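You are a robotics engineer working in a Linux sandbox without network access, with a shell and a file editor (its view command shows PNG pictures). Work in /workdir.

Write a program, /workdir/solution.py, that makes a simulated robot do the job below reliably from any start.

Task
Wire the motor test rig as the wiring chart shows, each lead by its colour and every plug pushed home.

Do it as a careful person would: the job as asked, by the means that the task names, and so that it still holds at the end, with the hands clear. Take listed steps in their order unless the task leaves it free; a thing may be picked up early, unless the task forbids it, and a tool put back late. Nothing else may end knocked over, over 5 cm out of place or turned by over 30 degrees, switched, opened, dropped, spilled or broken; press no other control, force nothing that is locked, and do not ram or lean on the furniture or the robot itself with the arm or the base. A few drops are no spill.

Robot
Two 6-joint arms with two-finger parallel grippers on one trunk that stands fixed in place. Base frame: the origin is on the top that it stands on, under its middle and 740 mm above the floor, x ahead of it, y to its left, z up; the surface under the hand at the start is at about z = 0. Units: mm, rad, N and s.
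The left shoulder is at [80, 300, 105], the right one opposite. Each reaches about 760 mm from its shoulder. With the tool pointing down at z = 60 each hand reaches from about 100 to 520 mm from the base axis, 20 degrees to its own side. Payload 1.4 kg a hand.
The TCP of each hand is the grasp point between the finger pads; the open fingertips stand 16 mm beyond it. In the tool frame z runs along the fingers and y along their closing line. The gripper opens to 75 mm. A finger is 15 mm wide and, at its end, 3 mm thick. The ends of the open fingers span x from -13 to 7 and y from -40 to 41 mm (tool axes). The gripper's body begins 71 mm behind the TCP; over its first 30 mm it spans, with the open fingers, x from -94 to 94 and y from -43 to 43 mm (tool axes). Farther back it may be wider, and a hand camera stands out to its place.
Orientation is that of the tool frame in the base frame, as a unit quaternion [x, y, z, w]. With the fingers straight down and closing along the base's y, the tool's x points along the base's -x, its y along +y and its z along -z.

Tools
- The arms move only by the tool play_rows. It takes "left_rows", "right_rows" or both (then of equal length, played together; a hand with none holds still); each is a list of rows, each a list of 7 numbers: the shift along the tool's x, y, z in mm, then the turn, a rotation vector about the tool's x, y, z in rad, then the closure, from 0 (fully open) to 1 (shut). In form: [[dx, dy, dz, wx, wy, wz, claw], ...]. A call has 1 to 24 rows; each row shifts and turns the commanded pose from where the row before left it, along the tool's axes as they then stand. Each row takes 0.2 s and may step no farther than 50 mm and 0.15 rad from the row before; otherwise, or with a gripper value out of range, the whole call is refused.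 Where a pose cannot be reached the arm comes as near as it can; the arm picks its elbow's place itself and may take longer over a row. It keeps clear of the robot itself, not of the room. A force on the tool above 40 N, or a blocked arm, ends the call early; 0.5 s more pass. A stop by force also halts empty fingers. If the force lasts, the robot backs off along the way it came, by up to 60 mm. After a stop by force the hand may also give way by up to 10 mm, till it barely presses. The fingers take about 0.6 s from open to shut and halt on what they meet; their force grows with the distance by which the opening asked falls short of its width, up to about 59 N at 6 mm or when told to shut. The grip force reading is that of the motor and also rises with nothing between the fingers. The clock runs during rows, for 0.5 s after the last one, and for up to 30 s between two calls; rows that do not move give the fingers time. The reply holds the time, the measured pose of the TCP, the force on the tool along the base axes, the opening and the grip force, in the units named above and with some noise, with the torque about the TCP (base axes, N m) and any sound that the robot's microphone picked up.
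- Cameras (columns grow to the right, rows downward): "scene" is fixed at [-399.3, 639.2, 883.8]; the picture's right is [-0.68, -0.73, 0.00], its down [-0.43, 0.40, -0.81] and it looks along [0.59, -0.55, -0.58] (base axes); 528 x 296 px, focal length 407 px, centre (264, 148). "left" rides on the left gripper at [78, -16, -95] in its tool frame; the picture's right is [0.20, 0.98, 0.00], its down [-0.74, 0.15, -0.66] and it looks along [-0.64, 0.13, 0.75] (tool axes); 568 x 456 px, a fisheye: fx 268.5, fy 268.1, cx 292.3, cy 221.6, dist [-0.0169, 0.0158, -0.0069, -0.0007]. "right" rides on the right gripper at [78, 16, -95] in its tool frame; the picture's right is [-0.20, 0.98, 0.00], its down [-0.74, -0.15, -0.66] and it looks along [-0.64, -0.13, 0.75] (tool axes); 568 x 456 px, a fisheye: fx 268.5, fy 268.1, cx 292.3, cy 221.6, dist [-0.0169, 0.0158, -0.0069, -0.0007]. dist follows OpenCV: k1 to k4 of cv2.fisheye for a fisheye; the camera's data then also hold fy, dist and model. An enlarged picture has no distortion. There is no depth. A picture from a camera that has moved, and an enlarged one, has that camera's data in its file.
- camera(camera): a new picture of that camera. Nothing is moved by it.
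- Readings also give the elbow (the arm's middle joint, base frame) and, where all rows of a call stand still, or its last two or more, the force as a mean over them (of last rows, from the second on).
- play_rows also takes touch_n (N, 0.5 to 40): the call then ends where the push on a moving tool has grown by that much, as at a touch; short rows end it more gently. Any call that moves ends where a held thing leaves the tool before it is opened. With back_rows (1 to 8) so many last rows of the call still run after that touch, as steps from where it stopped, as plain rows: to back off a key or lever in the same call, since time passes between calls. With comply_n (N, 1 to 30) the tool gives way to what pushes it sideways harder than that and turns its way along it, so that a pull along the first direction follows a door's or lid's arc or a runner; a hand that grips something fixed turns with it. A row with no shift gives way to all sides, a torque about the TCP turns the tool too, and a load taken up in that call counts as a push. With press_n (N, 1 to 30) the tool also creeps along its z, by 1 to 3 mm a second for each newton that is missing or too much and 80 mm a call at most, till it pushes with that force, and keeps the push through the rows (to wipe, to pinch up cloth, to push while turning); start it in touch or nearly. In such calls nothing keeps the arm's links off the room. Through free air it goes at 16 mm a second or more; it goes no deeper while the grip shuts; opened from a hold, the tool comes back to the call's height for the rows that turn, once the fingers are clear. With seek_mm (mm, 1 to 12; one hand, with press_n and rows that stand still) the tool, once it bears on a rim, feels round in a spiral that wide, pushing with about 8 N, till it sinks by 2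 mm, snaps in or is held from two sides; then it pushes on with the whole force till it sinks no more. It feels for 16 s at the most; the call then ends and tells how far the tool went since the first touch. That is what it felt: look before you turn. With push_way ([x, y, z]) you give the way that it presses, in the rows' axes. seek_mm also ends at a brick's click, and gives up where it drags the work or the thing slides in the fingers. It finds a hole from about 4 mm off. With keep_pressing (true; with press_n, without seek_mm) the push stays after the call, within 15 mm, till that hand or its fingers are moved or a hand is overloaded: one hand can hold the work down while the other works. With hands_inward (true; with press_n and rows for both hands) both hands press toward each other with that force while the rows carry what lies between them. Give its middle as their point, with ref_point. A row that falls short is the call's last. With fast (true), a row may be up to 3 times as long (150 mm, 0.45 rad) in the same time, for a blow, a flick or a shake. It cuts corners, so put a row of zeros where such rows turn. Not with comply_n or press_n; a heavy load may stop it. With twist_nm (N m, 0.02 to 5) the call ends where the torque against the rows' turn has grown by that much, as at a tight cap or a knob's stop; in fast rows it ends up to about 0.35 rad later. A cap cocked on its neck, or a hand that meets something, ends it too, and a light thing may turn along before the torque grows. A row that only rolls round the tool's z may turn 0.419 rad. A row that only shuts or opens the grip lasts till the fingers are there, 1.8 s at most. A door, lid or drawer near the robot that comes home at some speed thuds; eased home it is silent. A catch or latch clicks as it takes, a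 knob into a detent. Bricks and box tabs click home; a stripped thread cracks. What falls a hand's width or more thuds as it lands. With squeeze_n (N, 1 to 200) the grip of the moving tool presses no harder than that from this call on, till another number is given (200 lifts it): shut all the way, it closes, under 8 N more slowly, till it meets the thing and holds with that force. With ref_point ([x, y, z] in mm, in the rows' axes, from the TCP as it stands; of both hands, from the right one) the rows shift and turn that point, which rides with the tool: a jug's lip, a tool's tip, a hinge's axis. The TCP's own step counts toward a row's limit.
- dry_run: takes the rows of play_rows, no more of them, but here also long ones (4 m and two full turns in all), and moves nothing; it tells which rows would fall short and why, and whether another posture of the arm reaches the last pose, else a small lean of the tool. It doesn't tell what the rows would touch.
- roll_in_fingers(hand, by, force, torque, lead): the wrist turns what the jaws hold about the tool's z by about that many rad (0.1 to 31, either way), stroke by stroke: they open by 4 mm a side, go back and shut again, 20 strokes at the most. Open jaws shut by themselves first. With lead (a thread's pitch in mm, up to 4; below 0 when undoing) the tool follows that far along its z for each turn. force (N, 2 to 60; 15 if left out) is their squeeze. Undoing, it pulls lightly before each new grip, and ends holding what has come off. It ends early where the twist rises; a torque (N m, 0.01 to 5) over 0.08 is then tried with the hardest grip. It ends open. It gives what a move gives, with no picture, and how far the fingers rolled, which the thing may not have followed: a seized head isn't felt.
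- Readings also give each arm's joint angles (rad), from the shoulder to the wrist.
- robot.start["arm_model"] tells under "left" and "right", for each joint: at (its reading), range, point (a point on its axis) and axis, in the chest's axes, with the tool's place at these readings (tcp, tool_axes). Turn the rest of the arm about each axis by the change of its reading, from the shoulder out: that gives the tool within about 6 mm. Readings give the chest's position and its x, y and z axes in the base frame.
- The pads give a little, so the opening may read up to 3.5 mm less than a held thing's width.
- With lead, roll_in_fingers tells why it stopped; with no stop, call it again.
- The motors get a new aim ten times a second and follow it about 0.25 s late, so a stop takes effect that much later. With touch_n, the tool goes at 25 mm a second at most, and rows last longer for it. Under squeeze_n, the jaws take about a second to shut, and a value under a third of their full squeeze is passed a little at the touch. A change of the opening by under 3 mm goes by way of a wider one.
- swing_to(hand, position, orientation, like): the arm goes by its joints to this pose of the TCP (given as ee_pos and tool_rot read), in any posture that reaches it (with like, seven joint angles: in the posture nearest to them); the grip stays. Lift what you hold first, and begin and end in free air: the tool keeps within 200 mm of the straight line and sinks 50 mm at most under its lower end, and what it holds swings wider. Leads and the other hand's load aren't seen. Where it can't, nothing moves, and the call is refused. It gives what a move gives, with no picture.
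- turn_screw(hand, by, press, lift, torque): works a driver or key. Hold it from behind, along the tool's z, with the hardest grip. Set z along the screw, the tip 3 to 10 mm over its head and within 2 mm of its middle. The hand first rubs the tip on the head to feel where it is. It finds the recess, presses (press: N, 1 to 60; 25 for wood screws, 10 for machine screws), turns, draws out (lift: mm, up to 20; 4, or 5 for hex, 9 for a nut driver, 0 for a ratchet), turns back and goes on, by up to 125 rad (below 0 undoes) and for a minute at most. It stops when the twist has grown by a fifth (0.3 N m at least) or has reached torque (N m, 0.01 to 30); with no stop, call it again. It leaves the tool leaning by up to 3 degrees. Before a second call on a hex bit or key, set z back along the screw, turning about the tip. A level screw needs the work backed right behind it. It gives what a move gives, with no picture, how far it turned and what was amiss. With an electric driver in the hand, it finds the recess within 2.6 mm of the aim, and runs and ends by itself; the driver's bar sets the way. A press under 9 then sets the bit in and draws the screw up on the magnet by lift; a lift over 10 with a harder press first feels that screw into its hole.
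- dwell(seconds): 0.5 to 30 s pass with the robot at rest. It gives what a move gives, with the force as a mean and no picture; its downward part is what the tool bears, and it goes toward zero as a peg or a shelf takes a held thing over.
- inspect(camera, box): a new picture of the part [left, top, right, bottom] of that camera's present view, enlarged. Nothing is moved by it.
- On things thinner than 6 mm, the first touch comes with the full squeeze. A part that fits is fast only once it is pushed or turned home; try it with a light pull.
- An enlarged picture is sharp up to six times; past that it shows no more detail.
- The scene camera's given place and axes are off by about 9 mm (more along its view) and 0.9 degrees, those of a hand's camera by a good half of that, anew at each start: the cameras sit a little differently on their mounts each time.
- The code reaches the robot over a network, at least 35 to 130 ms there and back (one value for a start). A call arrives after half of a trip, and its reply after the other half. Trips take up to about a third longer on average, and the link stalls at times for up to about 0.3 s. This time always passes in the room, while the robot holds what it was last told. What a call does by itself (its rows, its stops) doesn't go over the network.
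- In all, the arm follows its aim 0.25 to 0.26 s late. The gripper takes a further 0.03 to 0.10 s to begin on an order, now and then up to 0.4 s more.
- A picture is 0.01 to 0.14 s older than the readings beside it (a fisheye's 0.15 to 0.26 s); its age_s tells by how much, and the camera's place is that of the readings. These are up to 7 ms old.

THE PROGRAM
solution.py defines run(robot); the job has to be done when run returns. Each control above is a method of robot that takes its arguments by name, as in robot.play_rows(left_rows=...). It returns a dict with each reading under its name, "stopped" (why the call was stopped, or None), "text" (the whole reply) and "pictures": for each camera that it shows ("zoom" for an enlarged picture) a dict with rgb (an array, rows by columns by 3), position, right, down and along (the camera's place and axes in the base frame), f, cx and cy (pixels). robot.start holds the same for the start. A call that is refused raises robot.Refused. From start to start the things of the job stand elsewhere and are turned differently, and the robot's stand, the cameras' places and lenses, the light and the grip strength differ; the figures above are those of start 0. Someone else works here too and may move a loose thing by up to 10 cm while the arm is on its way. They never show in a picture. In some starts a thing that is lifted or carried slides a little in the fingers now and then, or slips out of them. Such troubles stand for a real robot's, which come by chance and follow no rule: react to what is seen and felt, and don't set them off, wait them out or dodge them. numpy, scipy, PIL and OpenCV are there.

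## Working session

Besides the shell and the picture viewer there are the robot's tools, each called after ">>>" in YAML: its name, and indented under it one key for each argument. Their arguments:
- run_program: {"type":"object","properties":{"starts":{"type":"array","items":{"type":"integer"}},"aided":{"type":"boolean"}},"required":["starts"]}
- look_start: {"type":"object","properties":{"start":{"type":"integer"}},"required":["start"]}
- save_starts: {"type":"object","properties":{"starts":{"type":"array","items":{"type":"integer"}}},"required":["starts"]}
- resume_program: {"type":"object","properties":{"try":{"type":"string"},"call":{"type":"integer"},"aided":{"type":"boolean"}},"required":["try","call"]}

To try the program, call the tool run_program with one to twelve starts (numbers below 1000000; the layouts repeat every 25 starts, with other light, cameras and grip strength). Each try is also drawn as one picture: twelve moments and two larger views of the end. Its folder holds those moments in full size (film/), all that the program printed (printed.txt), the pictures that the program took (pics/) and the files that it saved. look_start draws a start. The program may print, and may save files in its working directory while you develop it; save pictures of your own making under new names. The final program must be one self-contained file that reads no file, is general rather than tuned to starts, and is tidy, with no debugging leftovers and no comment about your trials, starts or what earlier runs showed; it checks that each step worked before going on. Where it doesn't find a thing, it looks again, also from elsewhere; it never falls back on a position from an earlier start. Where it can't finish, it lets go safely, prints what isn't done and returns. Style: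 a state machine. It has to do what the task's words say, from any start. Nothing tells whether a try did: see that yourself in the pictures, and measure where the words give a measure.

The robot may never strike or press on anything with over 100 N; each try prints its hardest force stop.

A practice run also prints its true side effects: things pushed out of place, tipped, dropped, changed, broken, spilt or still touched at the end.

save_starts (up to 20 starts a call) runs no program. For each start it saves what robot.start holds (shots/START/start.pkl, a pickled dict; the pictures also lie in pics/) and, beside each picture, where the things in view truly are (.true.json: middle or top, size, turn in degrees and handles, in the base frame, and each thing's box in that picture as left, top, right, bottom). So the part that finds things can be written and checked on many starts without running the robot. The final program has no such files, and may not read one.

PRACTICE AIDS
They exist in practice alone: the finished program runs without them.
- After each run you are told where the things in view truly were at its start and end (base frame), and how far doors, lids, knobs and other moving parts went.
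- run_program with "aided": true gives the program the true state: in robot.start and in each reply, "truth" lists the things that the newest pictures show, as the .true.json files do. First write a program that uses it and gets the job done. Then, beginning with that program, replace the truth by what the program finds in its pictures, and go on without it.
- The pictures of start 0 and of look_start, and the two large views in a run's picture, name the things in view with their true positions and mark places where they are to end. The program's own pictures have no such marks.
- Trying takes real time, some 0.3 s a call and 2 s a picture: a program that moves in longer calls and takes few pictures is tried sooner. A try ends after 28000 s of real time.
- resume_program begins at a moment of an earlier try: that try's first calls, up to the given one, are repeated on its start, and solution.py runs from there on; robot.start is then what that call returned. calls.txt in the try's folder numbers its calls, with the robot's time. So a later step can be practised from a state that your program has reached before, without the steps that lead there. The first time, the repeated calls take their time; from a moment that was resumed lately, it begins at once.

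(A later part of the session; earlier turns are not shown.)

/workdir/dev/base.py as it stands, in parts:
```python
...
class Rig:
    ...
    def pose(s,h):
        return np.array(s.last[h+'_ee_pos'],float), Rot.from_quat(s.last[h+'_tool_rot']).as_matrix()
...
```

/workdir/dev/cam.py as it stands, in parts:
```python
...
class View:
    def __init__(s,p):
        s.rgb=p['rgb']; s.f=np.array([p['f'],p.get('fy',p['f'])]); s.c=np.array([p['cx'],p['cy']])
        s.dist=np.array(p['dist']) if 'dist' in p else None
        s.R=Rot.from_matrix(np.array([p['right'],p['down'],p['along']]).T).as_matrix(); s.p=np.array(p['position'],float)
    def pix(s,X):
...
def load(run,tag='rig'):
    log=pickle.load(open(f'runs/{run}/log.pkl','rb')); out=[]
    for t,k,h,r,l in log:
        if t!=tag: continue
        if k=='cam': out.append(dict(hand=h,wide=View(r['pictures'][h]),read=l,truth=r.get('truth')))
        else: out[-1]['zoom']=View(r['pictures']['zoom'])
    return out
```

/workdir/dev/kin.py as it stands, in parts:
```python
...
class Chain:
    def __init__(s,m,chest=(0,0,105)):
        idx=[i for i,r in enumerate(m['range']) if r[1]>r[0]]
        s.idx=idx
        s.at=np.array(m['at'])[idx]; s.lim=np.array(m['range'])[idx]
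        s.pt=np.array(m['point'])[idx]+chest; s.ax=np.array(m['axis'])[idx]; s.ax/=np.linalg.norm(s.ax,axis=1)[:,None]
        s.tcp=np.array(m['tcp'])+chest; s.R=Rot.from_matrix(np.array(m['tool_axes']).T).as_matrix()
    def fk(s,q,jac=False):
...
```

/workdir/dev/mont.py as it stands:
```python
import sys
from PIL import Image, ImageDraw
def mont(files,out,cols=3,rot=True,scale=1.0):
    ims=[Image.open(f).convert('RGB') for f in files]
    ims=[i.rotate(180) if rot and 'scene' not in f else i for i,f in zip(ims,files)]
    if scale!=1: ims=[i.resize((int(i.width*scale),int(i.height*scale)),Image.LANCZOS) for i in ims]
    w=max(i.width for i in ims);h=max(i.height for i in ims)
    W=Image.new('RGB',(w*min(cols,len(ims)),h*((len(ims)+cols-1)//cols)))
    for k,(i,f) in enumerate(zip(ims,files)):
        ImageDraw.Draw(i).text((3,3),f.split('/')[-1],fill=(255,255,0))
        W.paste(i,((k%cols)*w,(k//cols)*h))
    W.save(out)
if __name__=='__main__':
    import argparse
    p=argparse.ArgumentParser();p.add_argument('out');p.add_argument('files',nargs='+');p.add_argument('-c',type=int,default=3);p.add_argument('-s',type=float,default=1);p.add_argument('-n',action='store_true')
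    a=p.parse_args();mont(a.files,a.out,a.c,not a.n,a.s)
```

View /workdir/tmp/a.png

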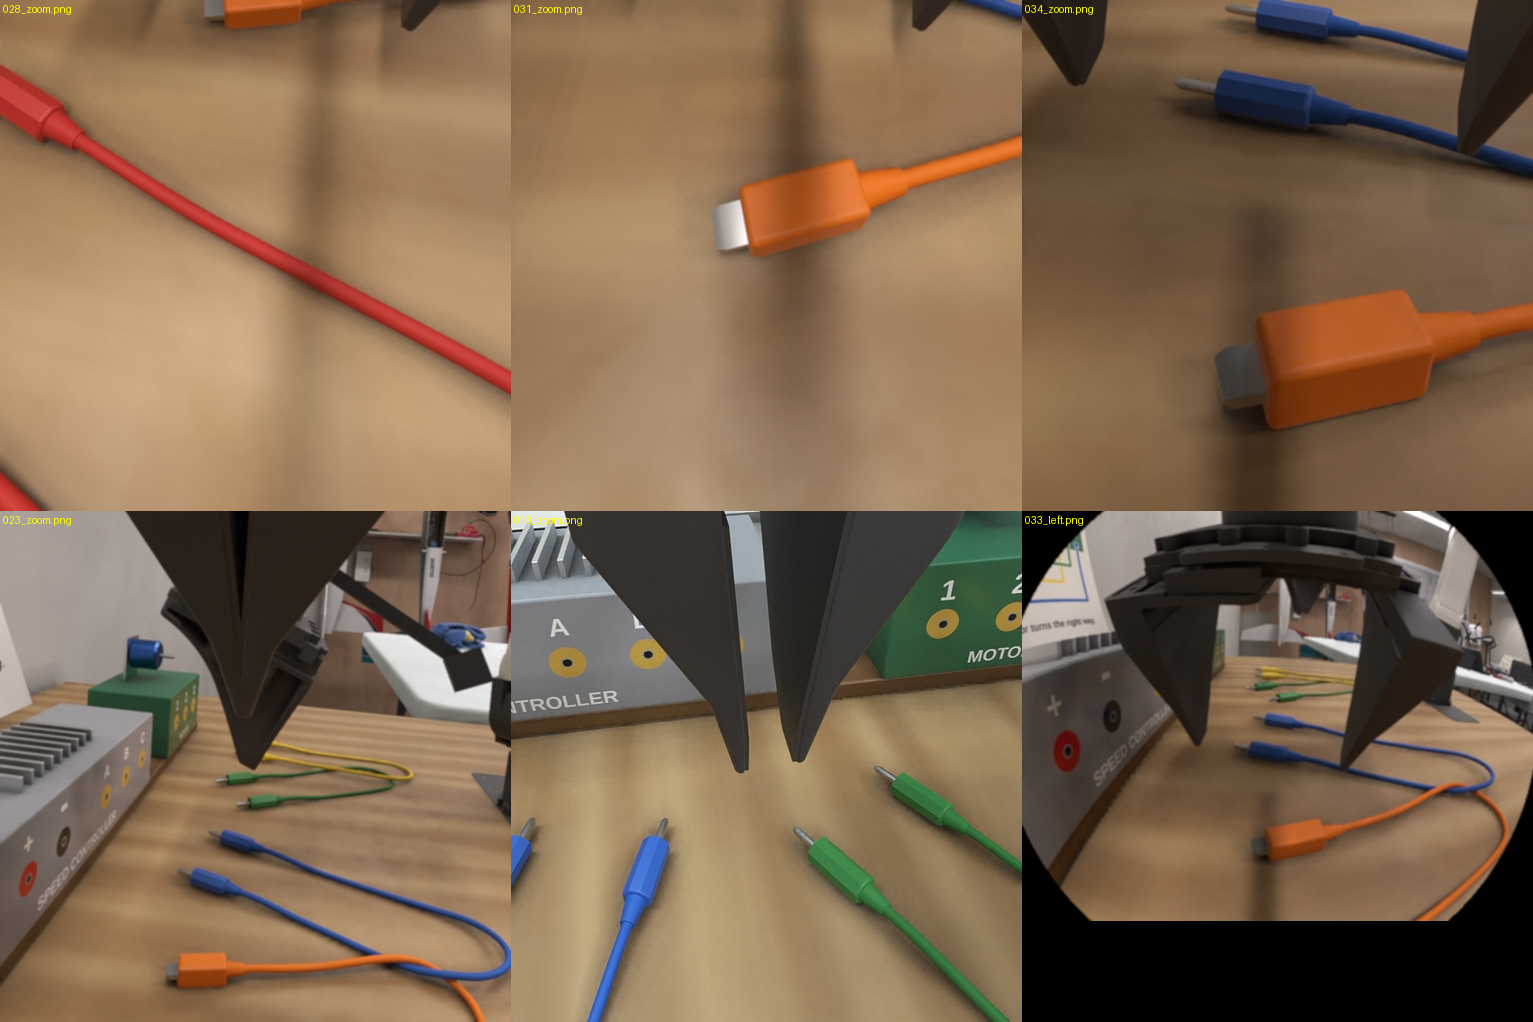

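```bash
cd /workdir; df -h . | tail -1; mkdir -p src; cat > src/a_geom.py <<'EOF'
"""Wires the motor test rig: every lead by its colour, every plug pushed home.

All work is done in the rig's own frame (origin on the table under the supply's + jack, x into the
front faces, y to the left, z up).  Each hand camera finds that frame from the jacks, and a Kalman
filter learns from those pictures how the arm's readings differ from where the hand truly is.
"""
import cv2
import numpy as np
from scipy.spatial.transform import Rotation

HANDS = ("left", "right")
X, Y, Z = np.eye(3)


# ---------------------------------------------------------------- geometry

def turn(v):
    """Rotation matrix of a rotation vector."""
    return cv2.Rodrigues(np.asarray(v, float).reshape(3, 1))[0]


def turn_vector(R):
    return Rotation.from_matrix(R).as_rotvec()


def unit(v):
    v = np.asarray(v, float)
    return v / np.maximum(np.linalg.norm(v, axis=-1, keepdims=True), 1e-9)


def wrap(angle):
    return (angle + np.pi) % (2 * np.pi) - np.pi


class Pose:
    """A rigid placement: axes R (as columns) and origin p."""

    def __init__(self, p=(0, 0, 0), R=None):
        self.p = np.array(p, float)
        self.R = np.eye(3) if R is None else R

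    def __mul__(self, other):
        return Pose(self.p + self.R @ other.p, self.R @ other.R)

    def __call__(self, points):
        return np.asarray(points, float) @ self.R.T + self.p

    def inv(self):
        return Pose(-self.p @ self.R, self.R.T)

    def shifted(self, shift):
        return Pose(self.p + shift, self.R)

    def nudged(self, d):
        """Shifted by d[:3] and turned about its own origin by d[3:], both in the outer axes."""
        return Pose(self.p + d[:3], turn(d[3:]) @ self.R)

    def minus(self, other):
        """The nudge that takes other to this pose."""
        return np.r_[self.p - other.p, turn_vector(self.R @ other.R.T)]

    @property
    def heading(self):
        return np.arctan2(self.R[1, 0], self.R[0, 0])


def hand_pose(p, yaw=0.0, pitch=25.0):
    """Tool pose with the fingers down, leaning forward by pitch and heading along yaw (degrees)."""
    return Pose(p, turn(np.radians(yaw) * Z) @ turn(np.radians(180 - pitch) * Y))


def jacobian(f, steps):
    """f(0) and its derivative, by differences."""
    at_zero = f(np.zeros(len(steps)))
    return at_zero, np.array([(f(d) - at_zero) / d.sum() for d in np.diag(steps)]).T


POSE_STEPS = [0.05] * 3 + [2e-4] * 3


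class Chain:
    """Kinematics of one arm, in the base frame."""

    def __init__(self, model, chest):
        self.joints = [i for i, (low, high) in enumerate(model["range"]) if high > low]
        self.home = np.array(model["at"], float)[self.joints]
        self.limits = np.array(model["range"], float)[self.joints]
        self.points = np.array(model["point"], float)[self.joints] + chest
        self.axes = unit(np.array(model["axis"], float)[self.joints])
        self.tool = Pose(np.add(model["tcp"], chest), Rotation.from_matrix(np.transpose(model["tool_axes"])).as_matrix())

    def forward(self, q):
        """The tool's pose and its Jacobian."""
        link, axes, points = Pose(), [], []
        for axis, point, angle in zip(self.axes, self.points, q - self.home):
            axes.append(link.R @ axis)
            points.append(link(point))
            R = turn(axis * angle)
            link = link * Pose(point - R @ point, R)
        tool = link * self.tool
        return tool, np.hstack([np.cross(axes, tool.p - np.array(points)), axes]).T

    def inverse(self, goal, q=None, margin=0.0):
        """Joint angles for a pose, and how far they miss it."""
        q = self.home if q is None else q
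        scale = np.array([1, 1, 1, 200, 200, 200.0])
        for _ in range(60):
            tool, J = self.forward(q)
            miss = goal.minus(tool) * scale
            if np.linalg.norm(miss) < 0.02:
                break
            J = J * scale[:, None]
            step = np.linalg.solve(J.T @ J + 25 * np.eye(len(q)), J.T @ miss)
            step *= min(1, 0.3 / max(np.abs(step).max(), 1e-9))
            q = np.clip(q + step, self.limits[:, 0] + margin, self.limits[:, 1] - margin)
        return q, np.linalg.norm(miss)


# ---------------------------------------------------------------- pictures

def sample(image, pixels):
    pixels = np.atleast_2d(pixels).astype(np.float32)
    grid = pixels if pixels.ndim == 3 else pixels[:, None]
    values = cv2.remap(image, grid[..., 0], grid[..., 1], cv2.INTER_LINEAR, borderMode=cv2.BORDER_CONSTANT)
    return values if pixels.ndim == 3 else values[:, 0]


class View:
    """A picture with its lens."""

    def __init__(self, picture):
        self.image = cv2.GaussianBlur(np.asarray(picture["rgb"], np.float32), (0, 0), 0.7)
        self.focal = np.array([picture["f"], picture.get("fy", picture["f"])], float)
        self.centre = np.array([picture["cx"], picture["cy"]], float) - 0.5
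        self.dist = picture.get("dist")
        axes = np.transpose([picture["right"], picture["down"], picture["along"]])
        self.as_read = Pose(picture["position"], Rotation.from_matrix(axes).as_matrix())
        rows, columns = np.indices(self.image.shape[:2])
        clear = np.pad(np.ones(np.subtract(rows.shape, 4), bool), 2)
        if self.dist is not None:
            clear &= np.hypot(columns - self.centre[0], rows - self.centre[1]) < self.focal[0]
        self.clear = clear.astype(np.float32)

    def pixel(self, points):
        """Where points given in the camera's axes show."""
        points = np.asarray(points, float)
        if self.dist is None:
            return points[..., :2] / np.maximum(points[..., 2:], 1e-3) * self.focal + self.centre
        r = np.maximum(np.linalg.norm(points[..., :2], axis=-1), 1e-9)
        angle = np.arctan2(r, points[..., 2])
        bent = angle * np.polyval([*self.dist[::-1], 1], angle ** 2)
        return points[..., :2] * (bent / r)[..., None] * self.focal + self.centre

    def shows(self, points):
        return (points[..., 2] > 15) & (sample(self.clear, self.pixel(points)) > 0.99)

    def across(self, points, normals, tangents):
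        """For points on edges: their pixels, the edges' normals in the picture, and pixels per mm along those."""
        pixels = self.pixel(points)
        along = unit(self.pixel(points + 0.2 * tangents) - pixels)
        normal = np.c_[-along[:, 1], along[:, 0]]
        scale = ((self.pixel(points + 0.2 * normals) - pixels) * normal).sum(1) / 0.2
        return pixels, normal * np.sign(scale)[:, None], np.abs(scale)
EOF
cat > src/b_rig.py <<'EOF'


# ---------------------------------------------------------------- the rig

JACK_HEIGHT = 43.0
JACKS = {  # distance to the right of the first jack, kind, paint of its box
    "supply +": (0, "red", "black"), "supply -": (40, "black", "black"),
    "tester OUT": (127.5, "slot", "blue"), "controller IN": (218, "slot", "grey"),
    "controller +": (266, "red", "grey"), "controller -": (306, "black", "grey"),
    "controller A": (372, "gold", "grey"), "controller B": (412, "gold", "grey"),
    "controller C": (452, "gold", "grey"),
    "motor 1": (570, "gold", "green"), "motor 2": (610, "gold", "green"), "motor 3": (650, "gold", "green"),
}
BOXES = [(-34, 76, 89.5, "black"), (90.5, 165, 79.5, "blue"), (190, 480, 79.5, "grey"), (540, 680, 79.5, "green")]
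BOARD_ENDS, BOARD_FRONT, BOARD_TOP = (-46, 693), -2.5, 10.2
PAINT = {name: np.array(rgb, float) for name, rgb in dict(
    red=(150, 42, 28), black=(48, 45, 45), gold=(180, 145, 70), slot=(190, 185, 178), blue=(45, 68, 135),
    grey=(128, 126, 130), green=(40, 90, 55), hole=(40, 36, 30), board=(85, 58, 38), wood=(140, 108, 72)).items()}


def jack_point(name):
    return np.array([0, -JACKS[name][0], JACK_HEIGHT])


def rig_edges():
    """Points on the edges of the rig's front: place, normal, tangent, paint inside and outside, room, doubt."""
    edges = []

    def add(y, z, ny, nz, inside, outside, room, doubt=0.1, x=0):
        edges.append((x, y, z, 0, ny, nz, 0, -nz, ny, *PAINT[inside], *PAINT[outside], room, doubt))

    def oblong(y, z, half_y, half_z, inside, outside, room, count):
        upright = max(1, round(count * half_z / half_y))
        for side in (-1, 1):
            for t in (np.arange(count) + 0.5) / count * 1.5 - 0.75:
                add(y + t * half_y, z + side * half_z, 0, side, inside, outside, room)
            for t in (np.arange(upright) + 0.5) / upright * 1.5 - 0.75:
                add(y + side * half_y, z + t * half_z, side, 0, inside, outside, room)

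    for s, kind, box in JACKS.values():
        if kind == "slot":
            oblong(-s, JACK_HEIGHT, 10.1, 10.1, "slot", box, 2.5, 7)
            oblong(-s, JACK_HEIGHT, 4.85, 1.9, "hole", "slot", 1.8, 4)
        elif kind != box:
            for a in np.arange(28) * np.pi / 14:
                add(-s + 9.05 * np.cos(a), JACK_HEIGHT + 9.05 * np.sin(a), np.cos(a), np.sin(a), kind, box, 2.5)
        if kind == "black":
            oblong(-s + 0.35, JACK_HEIGHT + 23.2, 3.85, 1.85, "slot", box, 1.8, 4)
    for first, last, _, paint in BOXES:
        for s in np.arange(first + 5, last - 4, 7.0):
            add(-s, BOARD_TOP, 0, -1, paint, "board", 2.5, 0.5)
    for s in np.arange(BOARD_ENDS[0] + 6, BOARD_ENDS[1] - 3, 9.0):
        add(-s, 0, 0, -1, "board", "wood", 4, 0.9, x=BOARD_FRONT)
    return np.array(edges)


RIG_EDGES = rig_edges()


def match_rig_edges(view, camera, reach):
    """Looks up to reach mm to either side of each edge point for its change of paint."""
    edges = RIG_EDGES[view.shows(camera.inv()(RIG_EDGES[:, :3]))]
    if not len(edges):
        return None
    pixels, normal, scale = view.across(camera.inv()(edges[:, :3]), edges[:, 3:6] @ camera.R, edges[:, 6:9] @ camera.R)
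    inside, outside, room = edges[:, 9:12], edges[:, 12:15], edges[:, 15]
    side = np.clip(0.6 * room * scale, 1.3, 4.0)[:, None]
    span = np.clip(reach * scale, 1.5, 40)
    steps = np.linspace(-1, 1, int(np.clip(4 * np.percentile(span, 80), 9, 61)) | 1)
    offsets = span[:, None] * steps

    def read(image, extra):
        return sample(image, pixels[:, None] + (offsets + extra)[..., None] * normal[:, None])

    wanted = np.log(inside + 10) - np.log(outside + 10)
    seen = np.log(read(view.image, -side) + 10) - np.log(read(view.image, side) + 10)
    strength = np.linalg.norm(seen, axis=2) / np.linalg.norm(wanted, axis=1)[:, None]
    alike = ((unit(seen) * unit(wanted)[:, None]).sum(2) > 0.8) & (strength > 0.3) & (strength < 2.2)
    alike &= np.minimum(read(view.clear, -side), read(view.clear, side)) > 0.99
    slope = ((read(view.image, -0.8) - read(view.image, 0.8)) * unit(inside - outside)[:, None]).sum(2)
    peak = np.pad((slope[:, 1:-1] >= slope[:, :-2]) & (slope[:, 1:-1] > slope[:, 2:]), ((0, 0), (1, 1)))
    score = np.where(peak & alike, slope * (1 - 0.5 * steps ** 2), 0)
    row, best = np.arange(len(edges)), np.clip(score.argmax(1), 1, len(steps) - 2)
    before, at, after = (slope[row, best + k] for k in (-1, 0, 1))
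    between = np.clip(0.5 * (before - after) / np.minimum(before - 2 * at + after, -1e-6), -0.5, 0.5)
    found = pixels + (offsets[row, best] + between * span * (steps[1] - steps[0]))[:, None] * normal
    good = (score.max(1) > 2) & (scale * room > 0.9)
    return (view, edges[good], found[good], normal[good], scale[good]) if good.any() else None


def fit_rig(views, guess, spread, reaches):
    """The camera's pose in the rig frame: its nudge from the guess, the pictures' weight, and the jack points that fit."""
    nudge, prior = np.zeros(6), np.linalg.inv(spread)
    for reach in reaches:
        matches = [m for m in (match_rig_edges(view, guess.nudged(nudge), reach) for view in views) if m]
        if not matches:
            return nudge, np.zeros((6, 6)), 0
        doubt = np.concatenate([m[1][:, 16] for m in matches])
        scale = np.concatenate([m[4] for m in matches])
        sigma = np.hypot(0.3, doubt * scale)

        def misses(d):
            into_camera = guess.nudged(nudge + d).inv()
            return np.concatenate([((view.pixel(into_camera(edges[:, :3])) - found) * normal).sum(1)
                                   for view, edges, found, normal, _ in matches])

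        miss, J = jacobian(misses, POSE_STEPS)
        step = np.zeros(6)
        for slack in np.geomspace(reach, reach / 6, 8):
            trust = 1 / (1 + (miss + J @ step) ** 2 / ((1.5 * sigma) ** 2 + (0.5 * slack * scale) ** 2)) ** 2
            weights = trust / (2 * sigma) ** 2
            weight = J.T @ (weights[:, None] * J)
            step = np.linalg.solve(weight + prior, -J.T @ (weights * miss) - prior @ nudge)
        nudge = nudge + step
    return nudge, weight, int(((np.abs(miss + J @ step) < 2 * sigma) & (doubt < 0.2)).sum())


def spot_jacks(view, distance):
    """Rays (camera axes) and scores of what looks like each kind of jack on an upright plane ahead."""
    camera = view.as_read
    ys, zs = camera.p[1] + np.arange(480, -480, -1.0), np.arange(150, -50, -1.0)
    plane = np.stack(np.broadcast_arrays(distance, ys[None], zs[:, None]), -1)
    front = np.log(sample(view.image, view.pixel(camera.inv()(plane))) + 20)
    spots = {}
    for kind, box in {(kind, box) for _, kind, box in JACKS.values() if kind != box}:
        score = 0
        for size in (0.85, 1, 1.18):
            v, u = np.abs(np.mgrid[-15:16, -15:16]) / size
            pattern = np.tile(PAINT[box], (31, 31, 1))
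            pattern[np.maximum(u, v) < 10 if kind == "slot" else np.hypot(u, v) < 9] = PAINT[kind]
            hole = (u < 4.8) & (v < 1.9) if kind == "slot" else np.hypot(u, v) < 2.2
            pattern[hole] = PAINT["grey" if kind == "black" else "hole"]
            pattern = np.log(cv2.GaussianBlur(pattern.astype(np.float32), (0, 0), 1.1) + 20)
            score = np.maximum(score, cv2.matchTemplate(front, pattern, cv2.TM_CCOEFF_NORMED))
        rows, columns = np.nonzero((score > 0.6) & (score == cv2.dilate(score, np.ones((15, 15)))))
        best = np.argsort(-score[rows, columns])[:6]
        rows, columns = rows[best], columns[best]
        spots[kind, box] = list(zip(unit(camera.inv()(plane[rows + 15, columns + 15])), score[rows, columns]))
    return spots


def search_rig(view):
    """The camera's pose in the rig frame with nothing known beforehand, or None."""
    read, best_score, best = view.as_read, 0, None
    for distance in (450.0, 530.0, 380.0):
        spots = spot_jacks(view, distance)
        pairs = [(number, jack_point(name), *spot) for number, (name, (_, kind, box)) in enumerate(JACKS.items())
                 for spot in spots.get((kind, box), [])]
        if len(pairs) < 4:
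            continue
        numbers, points, rays, scores = map(np.array, zip(*pairs))
        flat = rays @ read.R.T
        flat /= np.hypot(flat[:, 0], flat[:, 2])[:, None]
        prior = np.diag(1 / np.array([40, 400, 8, 0.07, 0.07, 0.07]) ** 2)
        for i, j in np.ndindex(len(pairs), len(pairs)):
            apart = points[i, 1] - points[j, 1]
            if not 30 < apart < 270 or flat[i, 1] <= flat[j, 1]:
                continue
            a, b = flat[[i, j]] * apart / (flat[i, 1] - flat[j, 1])
            if abs(read.p[0] + a[0] - distance) > 70 or abs(read.p[2] + a[2] - JACK_HEIGHT) > 50 \
                    or abs(a[2] - b[2]) > 0.15 * apart + 2:
                continue
            guess, nudge, chosen = Pose([-a[0], points[i, 1] - a[1], read.p[2]], read.R), np.zeros(6), [i, j]

            def misses(d):
                return (unit(guess.nudged(nudge + d).inv()(points)) - rays) / 0.004

            for limit in (10, 6, 4, 2.5):
                miss, J = jacobian(lambda d: misses(d)[chosen].ravel(), POSE_STEPS)
                nudge = nudge - np.linalg.solve(J.T @ J + prior, J.T @ miss + prior @ nudge)
                off = np.linalg.norm(misses(0), axis=1)
                chosen = [min(np.flatnonzero(numbers == n), key=off.__getitem__) for n in set(numbers[off < limit])]
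                if len(chosen) < 2:
                    break
            score = scores[chosen].sum() - 0.05 * nudge @ prior @ nudge
            if len(chosen) >= 4 and score > best_score:
                best_score, best = score, guess.nudged(nudge)
        if best:
            return best
    return None
EOF
python3 - <<'EOF'
import pickle
st=pickle.load(open('/workdir/shots/0/start.pkl','rb'))
print([k for k in st])
print(st['arm_model']['right'])
print({k:v for k,v in st['pictures']['right'].items() if k!='rgb'})
EOF
```

```text
/dev/vda        252G  1.8G   80G   3% /
['stopped', 'text', 't', 'left_ee_pos', 'left_tool_rot', 'left_contact_force', 'left_ft_torque', 'left_gripper_width', 'left_gripper_force', 'left_joint angles', 'left_elbow', 'right_ee_pos', 'right_tool_rot', 'right_contact_force', 'right_ft_torque', 'right_gripper_width', 'right_gripper_force', 'right_joint angles', 'right_elbow', 'chest position', 'chest axes', 'pictures', 'arm_model']
{'at': [0.00419, 0.43406, 0.0, 1.27112, 1.43396, 1.56853, 0.0075], 'range': [[-2.58309, 3.01942], [-1.53589, 2.05949], [0.0, 0.0], [0.03491, 3.05433], [-1.53589, 1.53589], [0.03491, 3.10669], [-2.05949, 2.05949]], 'point': [[60.0, -300.0, -40.9], [80.0, -299.9, 0.0], [80.0, -299.9, 0.0], [191.0, -299.4, 239.6], [441.8, -298.4, 266.2], [481.5, -298.2, 192.3], [442.1, -298.3, 156.9]], 'axis': [[0.0, 0.0, 1.0], [-0.0042, 1.0, 0.0], [0.0, 0.0, 0.0], [-0.0042, 1.0, 0.0], [-0.0042, 1.0, 0.0], [-1.0, -0.0042, -0.0025], [0.0025, 0.0023, -1.0]], 'slides': [False, False, False, False, False, False, False], 'tcp': [398.4, -297.9, 25.8], 'tool_axes': [[-1.0, 0.0034, -0.0024], [0.0033, 1.0, 0.0023], [0.0025, 0.0023, -1.0]]}
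{'position': array([ 319.8, -281.4,  224.8]), 'right': array([0.2063, 0.9785, 0.001 ]), 'down': array([ 0.7374, -0.1562,  0.6572]), 'along': array([ 0.6432, -0.1348, -0.7537]), 'f': 268.5, 'cx': 292.3, 'cy': 221.6, 'fy': 268.1, 'dist': array([-0.0169,  0.0158, -0.0069, -0.0007]), 'model': 'fisheye', 'age_s': 0.232}
```

```bash
cd /workdir; P=runs/007_start0/pics; python3 dev/mont.py tmp/a.png $P/003_right.png $P/009_right.png $P/012_right.png $P/006_zoom.png $P/004_zoom.png $P/005_zoom.png -c 3 -s 0.9 -n
```

```text
(no output)
```

View /workdir/tmp/a.png

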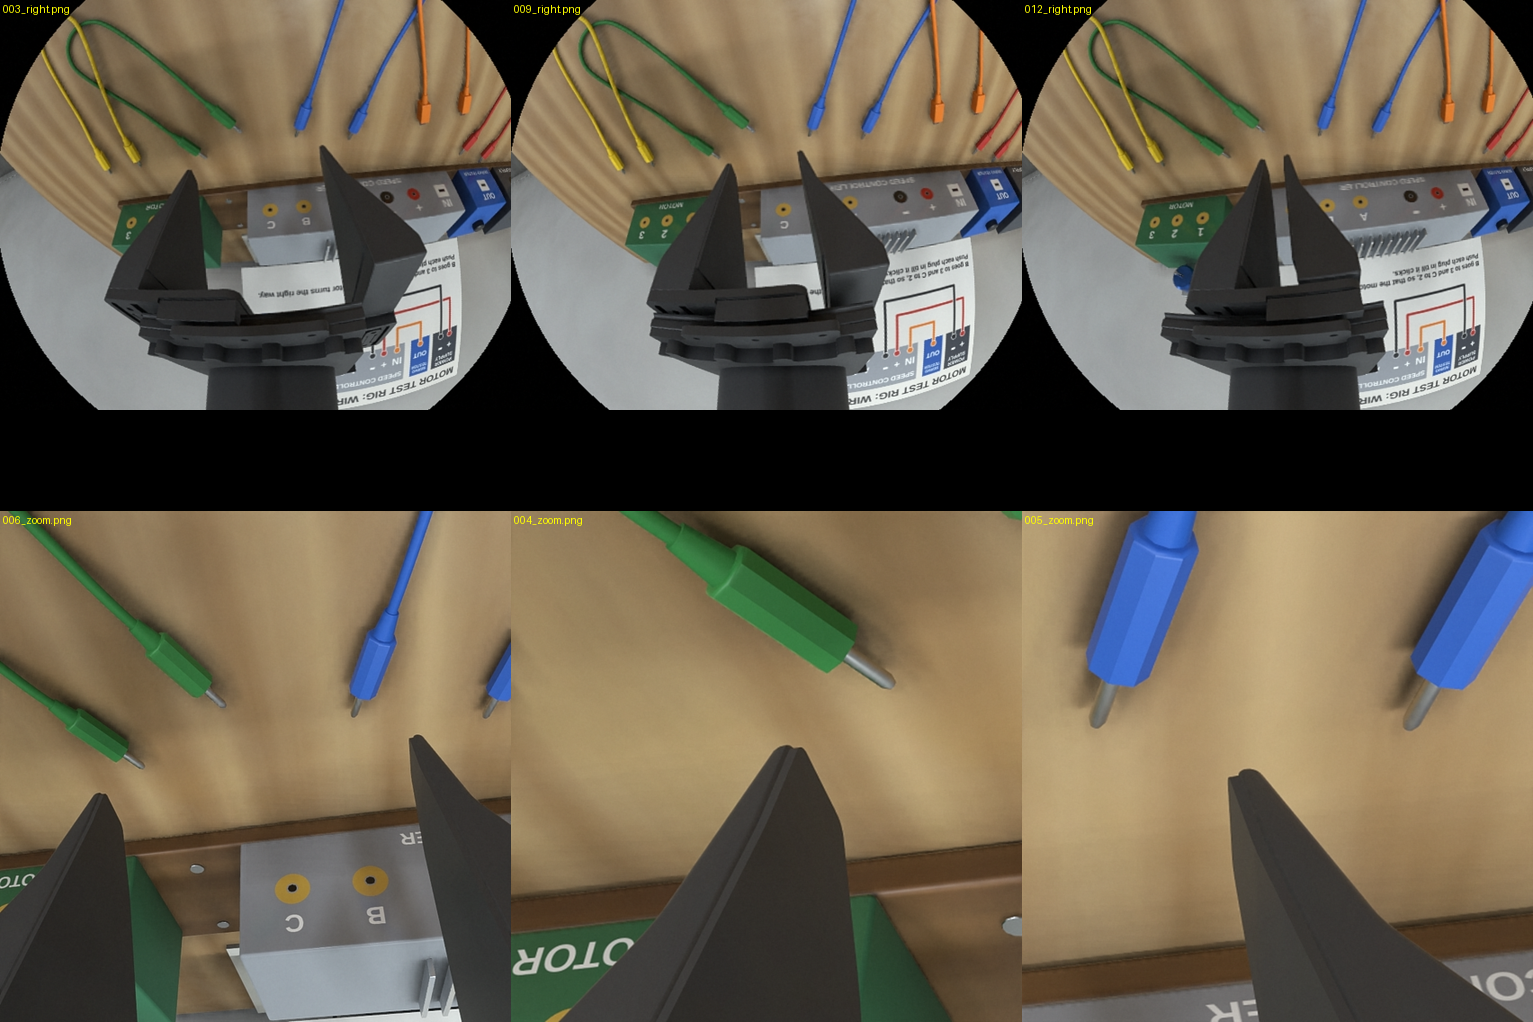

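```bash
cd /workdir; cat > src/d_model.py <<'EOF'


# ---------------------------------------------------------------- where a hand truly is

class HandModel:
    """Kalman filter over the rig's place, the joints' offsets and sag, the camera's seat, and a local rest."""

    RIG, OFFSETS, SAG, SEAT, LOCAL = slice(0, 3), slice(3, 9), slice(9, 12), slice(12, 18), slice(18, 24)
    LOCAL_SPREAD = np.diag(np.array([1.2] * 3 + [0.005] * 3) ** 2)
    PLAY = np.diag(np.array([0.4] * 3 + [0.0015] * 3) ** 2)
    RIG_SPREAD = np.array([100, 100, 0.2])
    STEPS = [0.05, 0.05, 1e-4] + [1e-4] * 9 + POSE_STEPS * 2

    def __init__(self, chain, nominal_seat):
        self.chain, self.nominal_seat = chain, nominal_seat
        self.state = np.zeros(24)
        self.state[self.SAG] = np.radians([-0.7, -1.4, -0.3])
        sigma = np.r_[self.RIG_SPREAD, [0.05] * 6, [0.009] * 3, [4.0] * 3, [0.011] * 3, np.zeros(6)]
        self.spread = np.diag(sigma ** 2)
        self.spread[self.LOCAL, self.LOCAL] = self.LOCAL_SPREAD
        self.last_look = None

    def tool(self, read, q, d=0):
        """The tool in the rig frame, from its pose and joint angles as read."""
        state = self.state + d
        nominal, J = self.chain.forward(q)
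        bent = q + state[self.OFFSETS]
        bent[1:4] += state[self.SAG] * J[2, 1:4] / 400
        rig = Pose([state[0], state[1], 0], turn(state[2] * Z))
        return (rig.inv() * self.chain.forward(bent)[0] * nominal.inv() * read).nudged(state[self.LOCAL])

    def seat(self, d=0):
        """The camera in the tool frame."""
        return self.nominal_seat.nudged((self.state + d)[self.SEAT])

    def reading_for(self, goal, q=None, margin=0.0):
        """The pose and joint angles that will be read with the tool at goal, and by how much the arm falls short."""
        read = Pose([self.state[0], self.state[1], 0], turn(self.state[2] * Z)) * goal
        for _ in range(3):
            q, _ = self.chain.inverse(read, q, margin)
            read = read * self.tool(read, q).inv() * goal
        return (read, *self.chain.inverse(read, q, margin))

    def travel(self, read):
        """Forgets the local rest as the hand gets away from where it last looked."""
        if self.last_look is not None:
            way = read.minus(self.last_look)
            way = np.linalg.norm(way[:3]) + 200 * np.linalg.norm(way[3:])
            keep = np.exp(-way / 400)
            self.state[self.LOCAL] *= keep
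            self.spread[self.LOCAL] *= keep
            self.spread[:, self.LOCAL] *= keep
            self.spread[self.LOCAL, self.LOCAL] += (1 - keep ** 2) * self.LOCAL_SPREAD + min(1, 0.2 + way / 5) * self.PLAY
        self.last_look = read

    def learn(self, misses, weight, rounds=3):
        """Takes in a measurement: misses(d) is what the state, changed by d, leaves unexplained."""
        change, prior = np.zeros(len(self.state)), np.linalg.inv(self.spread)
        for _ in range(rounds):
            miss, J = jacobian(lambda d: misses(change + d), self.STEPS)
            spread = np.linalg.inv(prior + J.T @ weight @ J)
            change = change - spread @ (J.T @ weight @ miss + prior @ change)
        self.state, self.spread = self.state + change, (spread + spread.T) / 2

    def place_rig(self, place):
        """Starts afresh from a rough place of the rig in the base frame."""
        self.state[self.RIG] = place
        self.spread[self.RIG], self.spread[:, self.RIG] = 0, 0
        self.spread[self.RIG, self.RIG] = np.diag(self.RIG_SPREAD ** 2)

    def follow(self, view, q, afresh=False):
        """Learns from the jacks in a picture and tells how many of their edge points fit."""
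        read = view.as_read * self.nominal_seat.inv()
        self.travel(read)

        def camera(d=0):
            return self.tool(read, q, d) * self.seat(d)

        if afresh:
            guess = search_rig(view)
            if guess is None:
                return 0
            heading = (view.as_read * guess.inv()).heading
            self.place_rig([*(view.as_read.p - turn(heading * Z) @ guess.p)[:2], heading])
            spread, reaches = np.diag(np.array([6] * 3 + [0.03] * 3) ** 2), (4, 2, 1.2)
        else:
            guess = camera()
            J = jacobian(lambda d: camera(d).minus(guess), self.STEPS)[1]
            spread = 4 * J @ self.spread @ J.T
            vague = np.sqrt(np.trace(spread[:3, :3]) + 200 ** 2 * np.trace(spread[3:, 3:]))
            reaches = np.geomspace(np.clip(0.7 * vague, 3, 12), 1.2, 4)
        nudge, weight, fitting = fit_rig([view], guess, spread, reaches)
        if fitting >= MIN_EDGE_POINTS:
            seen, pull = guess.nudged(nudge), np.linalg.solve(spread, nudge)
            beyond = np.linalg.solve(weight + 1e-6 * np.linalg.inv(spread), pull)
            self.learn(lambda d: camera(d).minus(seen) - beyond, weight)
        return fitting


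MIN_EDGE_POINTS = 25
EOF
cat > tmp/t5.py <<'EOF'
import pickle,time,sys
src=''.join(open(f'src/{n}.py').read() for n in ('a_geom','b_rig','d_model')); exec(src)
np.set_printoptions(suppress=True,linewidth=200,precision=2)
for run in sys.argv[1:]:
    log=[l for l in pickle.load(open(f'runs/{run}/log.pkl','rb')) if l[0]=='rig' and l[1]=='cam']
    st=pickle.load(open(f"shots/{run.split('start')[1]}/start.pkl",'rb'))
    M={}
    for h in HANDS:
        read=Pose(st[h+'_ee_pos'],Rotation.from_quat(st[h+'_tool_rot']).as_matrix())
        M[h]=HandModel(Chain(st['arm_model'][h],st['chest position']),read.inv()*View(st['pictures'][h]).as_read); M[h].ok=False
    for t,k,h,r,l in log:
        t0=time.time(); m=M[h]; v=View(r['pictures'][h]); q=np.array(l[h+'_joint angles'])[m.chain.joints]; read=v.as_read*m.nominal_seat.inv()
        before=m.tool(read,q); n=m.follow(v,q,afresh=not m.ok); m.ok|=n>=60
        d=m.tool(read,q).minus(before)
        print(run,h,read.p.round(0),'n',n,'jump',d[:3],np.degrees(d[3:]),'seat',m.state[12:15],np.degrees(m.state[15:18]),round(time.time()-t0,2))
    for h in HANDS: print(h,M[h].state[:3],np.degrees(M[h].state[3:12]),'seat sd',np.sqrt(np.diag(M[h].spread))[12:15], M[h].nominal_seat.p)
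EOF
python3 tmp/t5.py 005_start0 006_start3
```

```text
005_start0 right [ 351. -421.   71.] n 99 jump [-437.94 -200.68   11.14] [-1.28 -0.9   1.88] seat [-0.41 -0.02 -0.95] [ 0.01  0.04 -0.02] 0.85
005_start0 right [ 389. -342.   46.] n 84 jump [ 1.79 -1.68 -0.52] [-0.17  0.77  0.24] seat [-0.57 -0.07 -1.25] [ 0.05 -0.16 -0.08] 0.08
005_start0 right [ 351. -282.  101.] n 103 jump [-0.84 -3.61 -2.93] [ 0.1   0.01 -0.16] seat [-3.41  2.52 -1.97] [-0.03 -0.15 -0.25] 0.09
005_start0 right [ 392. -221.   48.] n 112 jump [ 0.75 -0.34  0.04] [-0.18  0.09 -0.06] seat [-3.25  2.61 -2.58] [ 0.1  -0.14 -0.26] 0.09
005_start0 right [ 350. -152.  101.] n 109 jump [-1.87  1.12  0.15] [-0.09  0.27  0.22] seat [-5.38  2.88 -2.75] [ 0.12 -0.03 -0.29] 0.08
005_start0 right [ 389. -120.   46.] n 77 jump [-1.05 -0.19 -1.32] [ 0.12  0.03 -0.05] seat [-5.88  2.42 -3.12] [ 0.21 -0.08 -0.28] 0.11
005_start0 right [388. -19.  44.] n 77 jump [ 0.08  1.03 -0.92] [-0.12  0.09  0.11] seat [-5.95  2.46 -3.43] [ 0.22 -0.09 -0.29] 0.09
005_start0 right [348.   1. 119.] n 51 jump [ 0.94  1.29 -1.43] [0.1  0.47 0.16] seat [-5.61  2.61 -4.82] [ 0.42 -0.1  -0.31] 0.11
005_start0 right [392.  81.  44.] n 65 jump [ 1.73 -3.27 -0.35] [ 0.02  0.12 -0.25] seat [-5.12  3.21 -4.94] [ 0.49 -0.13 -0.34] 0.1
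005_start0 right [360. 100.  88.] n 21 jump [ 0.02  0.26 -0.09] [ 0.05 -0.05 -0.02] seat [-5.12  3.21 -4.94] [ 0.49 -0.13 -0.34] 0.04
005_start0 right [300. -98. 180.] n 133 jump [0.05 2.32 0.64] [-0.02  0.02  0.2 ] seat [-5.92  3.02 -5.85] [ 0.41 -0.11 -0.35] 0.09
005_start0 right [ 299. -301.  179.] n 131 jump [ 1.25 -1.33 -1.57] [-0.23  0.28 -0.42] seat [-6.25  2.23 -7.06] [ 0.3   0.   -0.32] 0.1
005_start0 left [350. -50. 100.] n 233 jump [-436.7  -259.35    7.37] [-2.7  -0.33 -1.83] seat [0.09 0.01 0.2 ] [ 0.08 -0.01 -0.03] 0.83
005_start0 left [389. -19.  46.] n 241 jump [-7.28  6.56 -1.87] [-0.01 -0.24  0.3 ] seat [-5.52  0.71  1.01] [0.32 0.17 0.15] 0.12
005_start0 left [390.  81.  44.] n 172 jump [ 1.07 -0.15  0.06] [ 0.02 -0.3  -0.03] seat [-5.49  0.92  0.99] [0.24 0.26 0.12] 0.08
005_start0 left [349. 128.  99.] n 173 jump [-1.69 -1.29  1.  ] [-0.1  -0.37 -0.11] seat [-5.64  2.2   2.99] [0.22 0.45 0.07] 0.09
005_start0 left [389. 182.  48.] n 77 jump [ 1.09 -0.97  1.11] [-0.3  -0.06 -0.13] seat [-5.97  2.59  2.72] [-0.13  0.38  0.03] 0.08
005_start0 left [389. 241.  45.] n 115 jump [ 0.32 -0.65 -0.26] [-0.12 -0.13 -0.02] seat [-5.96  2.56  2.69] [-0.29  0.34  0.03] 0.1
005_start0 left [348. 302. 100.] n 128 jump [-1.32 -1.27 -0.82] [0.34 0.31 0.15] seat [-7.06  3.14  2.78] [-0.05  0.5  -0.01] 0.08
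005_start0 left [301. 100. 179.] n 261 jump [-0.97 -1.54 -0.86] [-0.03  0.11 -0.41] seat [-7.57  3.47  2.  ] [-0.01  0.53 -0.02] 0.08
005_start0 left [301. 299. 180.] n 117 jump [ 1.98 -0.55 -0.82] [-0.04  0.11 -0.01] seat [-8.4   3.83  0.73] [-0.05  0.52 -0.05] 0.09
left [456.22 253.     0.01] [-1.26  0.33 -0.98 -3.07 -1.79 -2.02 -0.74 -1.33 -0.19] seat sd [1.79 2.03 2.04] [ 77.51 -16.13 -94.56]
right [431.63 209.16   0.02] [ 0.86  0.31 -1.09  1.05 -0.28 -2.43 -0.56 -1.26 -0.22] seat sd [1.6  1.99 1.7 ] [ 78.48  16.37 -94.22]
006_start3 right [ 348. -420.   71.] n 102 jump [-432.58 -245.63    5.24] [ 1.18 -0.73  0.64] seat [-0.25  0.01 -0.58] [-0.07 -0.01  0.02] 0.75
006_start3 right [ 389. -340.   45.] n 135 jump [ 1.36 -1.47  1.36] [-0.46  0.13 -0.11] seat [-0.04 -0.24 -0.47] [-0.4  -0.11  0.  ] 0.07
006_start3 right [ 349. -280.  101.] n 156 jump [-1.9  -0.46  0.02] [-0.16 -0.31  0.1 ] seat [-0.82 -0.85  1.05] [-0.59 -0.12  0.04] 0.07
006_start3 right [ 390. -220.   47.] n 176 jump [-0.32  1.67  0.75] [-0.22 -0.08 -0.2 ] seat [-2.23 -1.6   1.92] [-0.57 -0.16  0.06] 0.08
006_start3 right [ 352. -150.  100.] n 274 jump [-2.06  2.27 -1.13] [-0.08 -0.06  0.03] seat [-4.81 -1.97  1.94] [-0.49 -0.2   0.06] 0.09
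006_start3 right [ 391. -120.   46.] n 194 jump [-0.71 -1.32 -1.15] [ 0.17  0.28 -0.04] seat [-5.56 -1.78  1.96] [-0.36 -0.24  0.02] 0.06
006_start3 right [391. -21.  45.] n 202 jump [-1.    1.74 -0.29] [-0.05 -0.01  0.18] seat [-5.64 -2.1   1.72] [-0.39 -0.19  0.04] 0.07
006_start3 right [350.  -1. 120.] n 222 jump [ 0.41  0.23 -1.1 ] [-0.15 -0.16 -0.01] seat [-5.29 -2.31  1.5 ] [-0.49 -0.28  0.05] 0.06
006_start3 right [389.  80.  45.] n 211 jump [ 0.42 -0.66 -0.39] [-0.09  0.04 -0.08] seat [-5.17 -2.41  1.36] [-0.48 -0.29  0.05] 0.08
006_start3 right [360. 101.  88.] n 160 jump [ 1.17  0.4  -0.24] [ 0.  -0.1 -0.1] seat [-4.85 -2.97  1.23] [-0.48 -0.31  0.08] 0.06
006_start3 right [ 302. -100.  181.] n 340 jump [-0.92  2.18  0.99] [0.04 0.25 0.3 ] seat [-4.87 -2.8   0.58] [-0.52 -0.31  0.07] 0.07
006_start3 right [ 299. -297.  181.] n 253 jump [ 0.59 -1.44 -0.27] [ 0.05  0.06 -0.27] seat [-4.84 -2.84  0.24] [-0.53 -0.32  0.07] 0.07
006_start3 left [350. -49. 100.] n 290 jump [-454.23 -255.7    20.69] [-5.26 -1.25  4.86] seat [0.01 0.01 0.02] [ 0.12 -0.   -0.06] 0.88
006_start3 left [390. -19.  44.] n 247 jump [ 2.67 -3.6   0.54] [ 0.07 -0.39 -0.21] seat [ 1.88  0.59 -0.48] [ 0.13  0.02 -0.19] 0.08
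006_start3 left [390.  81.  43.] n 172 jump [ 2.87 -1.03  0.27] [-0.03 -0.44 -0.09] seat [-0.06  2.17 -1.49] [-0.08  0.18 -0.31] 0.1
006_start3 left [349. 131. 100.] n 178 jump [ 5.73 -0.7  -3.13] [-0.06 -0.28 -0.13] seat [ 3.31  0.92 -6.08] [-0.03  0.32 -0.24] 0.09
006_start3 left [389. 181.  45.] n 87 jump [0.82 1.   0.65] [-0.18 -0.1   0.05] seat [ 3.63  0.84 -6.6 ] [-0.22  0.3  -0.24] 0.09
006_start3 left [389. 240.  44.] n 107 jump [ 0.67 -1.57 -0.68] [-0.15  0.03 -0.03] seat [ 3.3   1.16 -7.34] [-0.34  0.21 -0.28] 0.06
006_start3 left [348. 300. 101.] n 161 jump [ 0.85 -1.32 -2.14] [0.11 0.09 0.1 ] seat [ 2.33  2.06 -8.65] [-0.39  0.3  -0.35] 0.06
006_start3 left [300. 100. 180.] n 270 jump [-0.16 -0.85 -0.84] [-0.04  0.02 -0.41] seat [ 2.18  2.07 -9.19] [-0.32  0.34 -0.34] 0.06
006_start3 left [299. 300. 181.] n 180 jump [ 2.01  0.48 -1.05] [-0.03  0.12  0.38] seat [  1.37   2.26 -10.65] [-0.39  0.33 -0.36] 0.06
left [461.94 235.4   -0.02] [ 0.77  0.16 -1.73 -3.13 -0.58  4.43 -0.63 -1.35 -0.27] seat sd [1.64 2.06 2.04] [ 77.12 -15.82 -94.38]
right [422.51 255.41   0.03] [ 1.37 -0.13 -0.67  0.85 -0.86 -0.56 -0.58 -1.29 -0.21] seat sd [1.31 1.7  1.57] [ 78.27  16.22 -94.31]
```

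```bash
cd /workdir; cat > tmp/t6.py <<'EOF'
import pickle,time,sys
src=''.join(open(f'src/{n}.py').read() for n in ('a_geom','b_rig','d_model')); exec(src)
np.set_printoptions(suppress=True,linewidth=200,precision=2)
outs=[]
for run in sys.argv[1:]:
    log=[l for l in pickle.load(open(f'runs/{run}/log.pkl','rb')) if l[0]=='rig' and l[1]=='cam' and l[2]=='right']
    st=pickle.load(open(f"shots/{run.split('start')[1]}/start.pkl",'rb'))
    h='right'
    read=Pose(st[h+'_ee_pos'],Rotation.from_quat(st[h+'_tool_rot']).as_matrix())
    m=HandModel(Chain(st['arm_model'][h],st['chest position']),read.inv()*View(st['pictures'][h]).as_read); m.ok=False
    for i,(t,k,h,r,l) in enumerate(log[:5]):
        v=View(r['pictures'][h]); q=np.array(l[h+'_joint angles'])[m.chain.joints]; read=v.as_read*m.nominal_seat.inv()
        n=m.follow(v,q,afresh=not m.ok); m.ok|=n>=60
    cam=m.tool(read,q)*m.seat(); _,e,found,normal,scale=match_rig_edges(v,cam,1.2)
    S=3; im=cv2.resize(r['pictures'][h]['rgb'],None,fx=S,fy=S,interpolation=cv2.INTER_CUBIC)
    res=((v.pixel(cam.inv()(e[:,:3]))-found)*normal).sum(1)
    for u in v.pixel(cam.inv()(RIG_EDGES[:,:3])): cv2.circle(im,tuple(int(x) for x in (u+.5)*S),1,(255,0,255),-1)
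    for u,rr in zip(found,res): cv2.circle(im,tuple(int(x) for x in (u+.5)*S),1,(0,255,0) if abs(rr)<.6 else (0,255,255),-1)
    print(n,len(e),res.std(),l[h+'_gripper_width'])
    outs.append(im[400:950,100:1600])
cv2.imwrite('tmp/a.png',np.vstack(outs)[...,::-1])
EOF
python3 tmp/t6.py 005_start0 006_start3
```

```text
109 242 0.48834965445078454 75.0
274 419 0.4754416191655621 75.1
```

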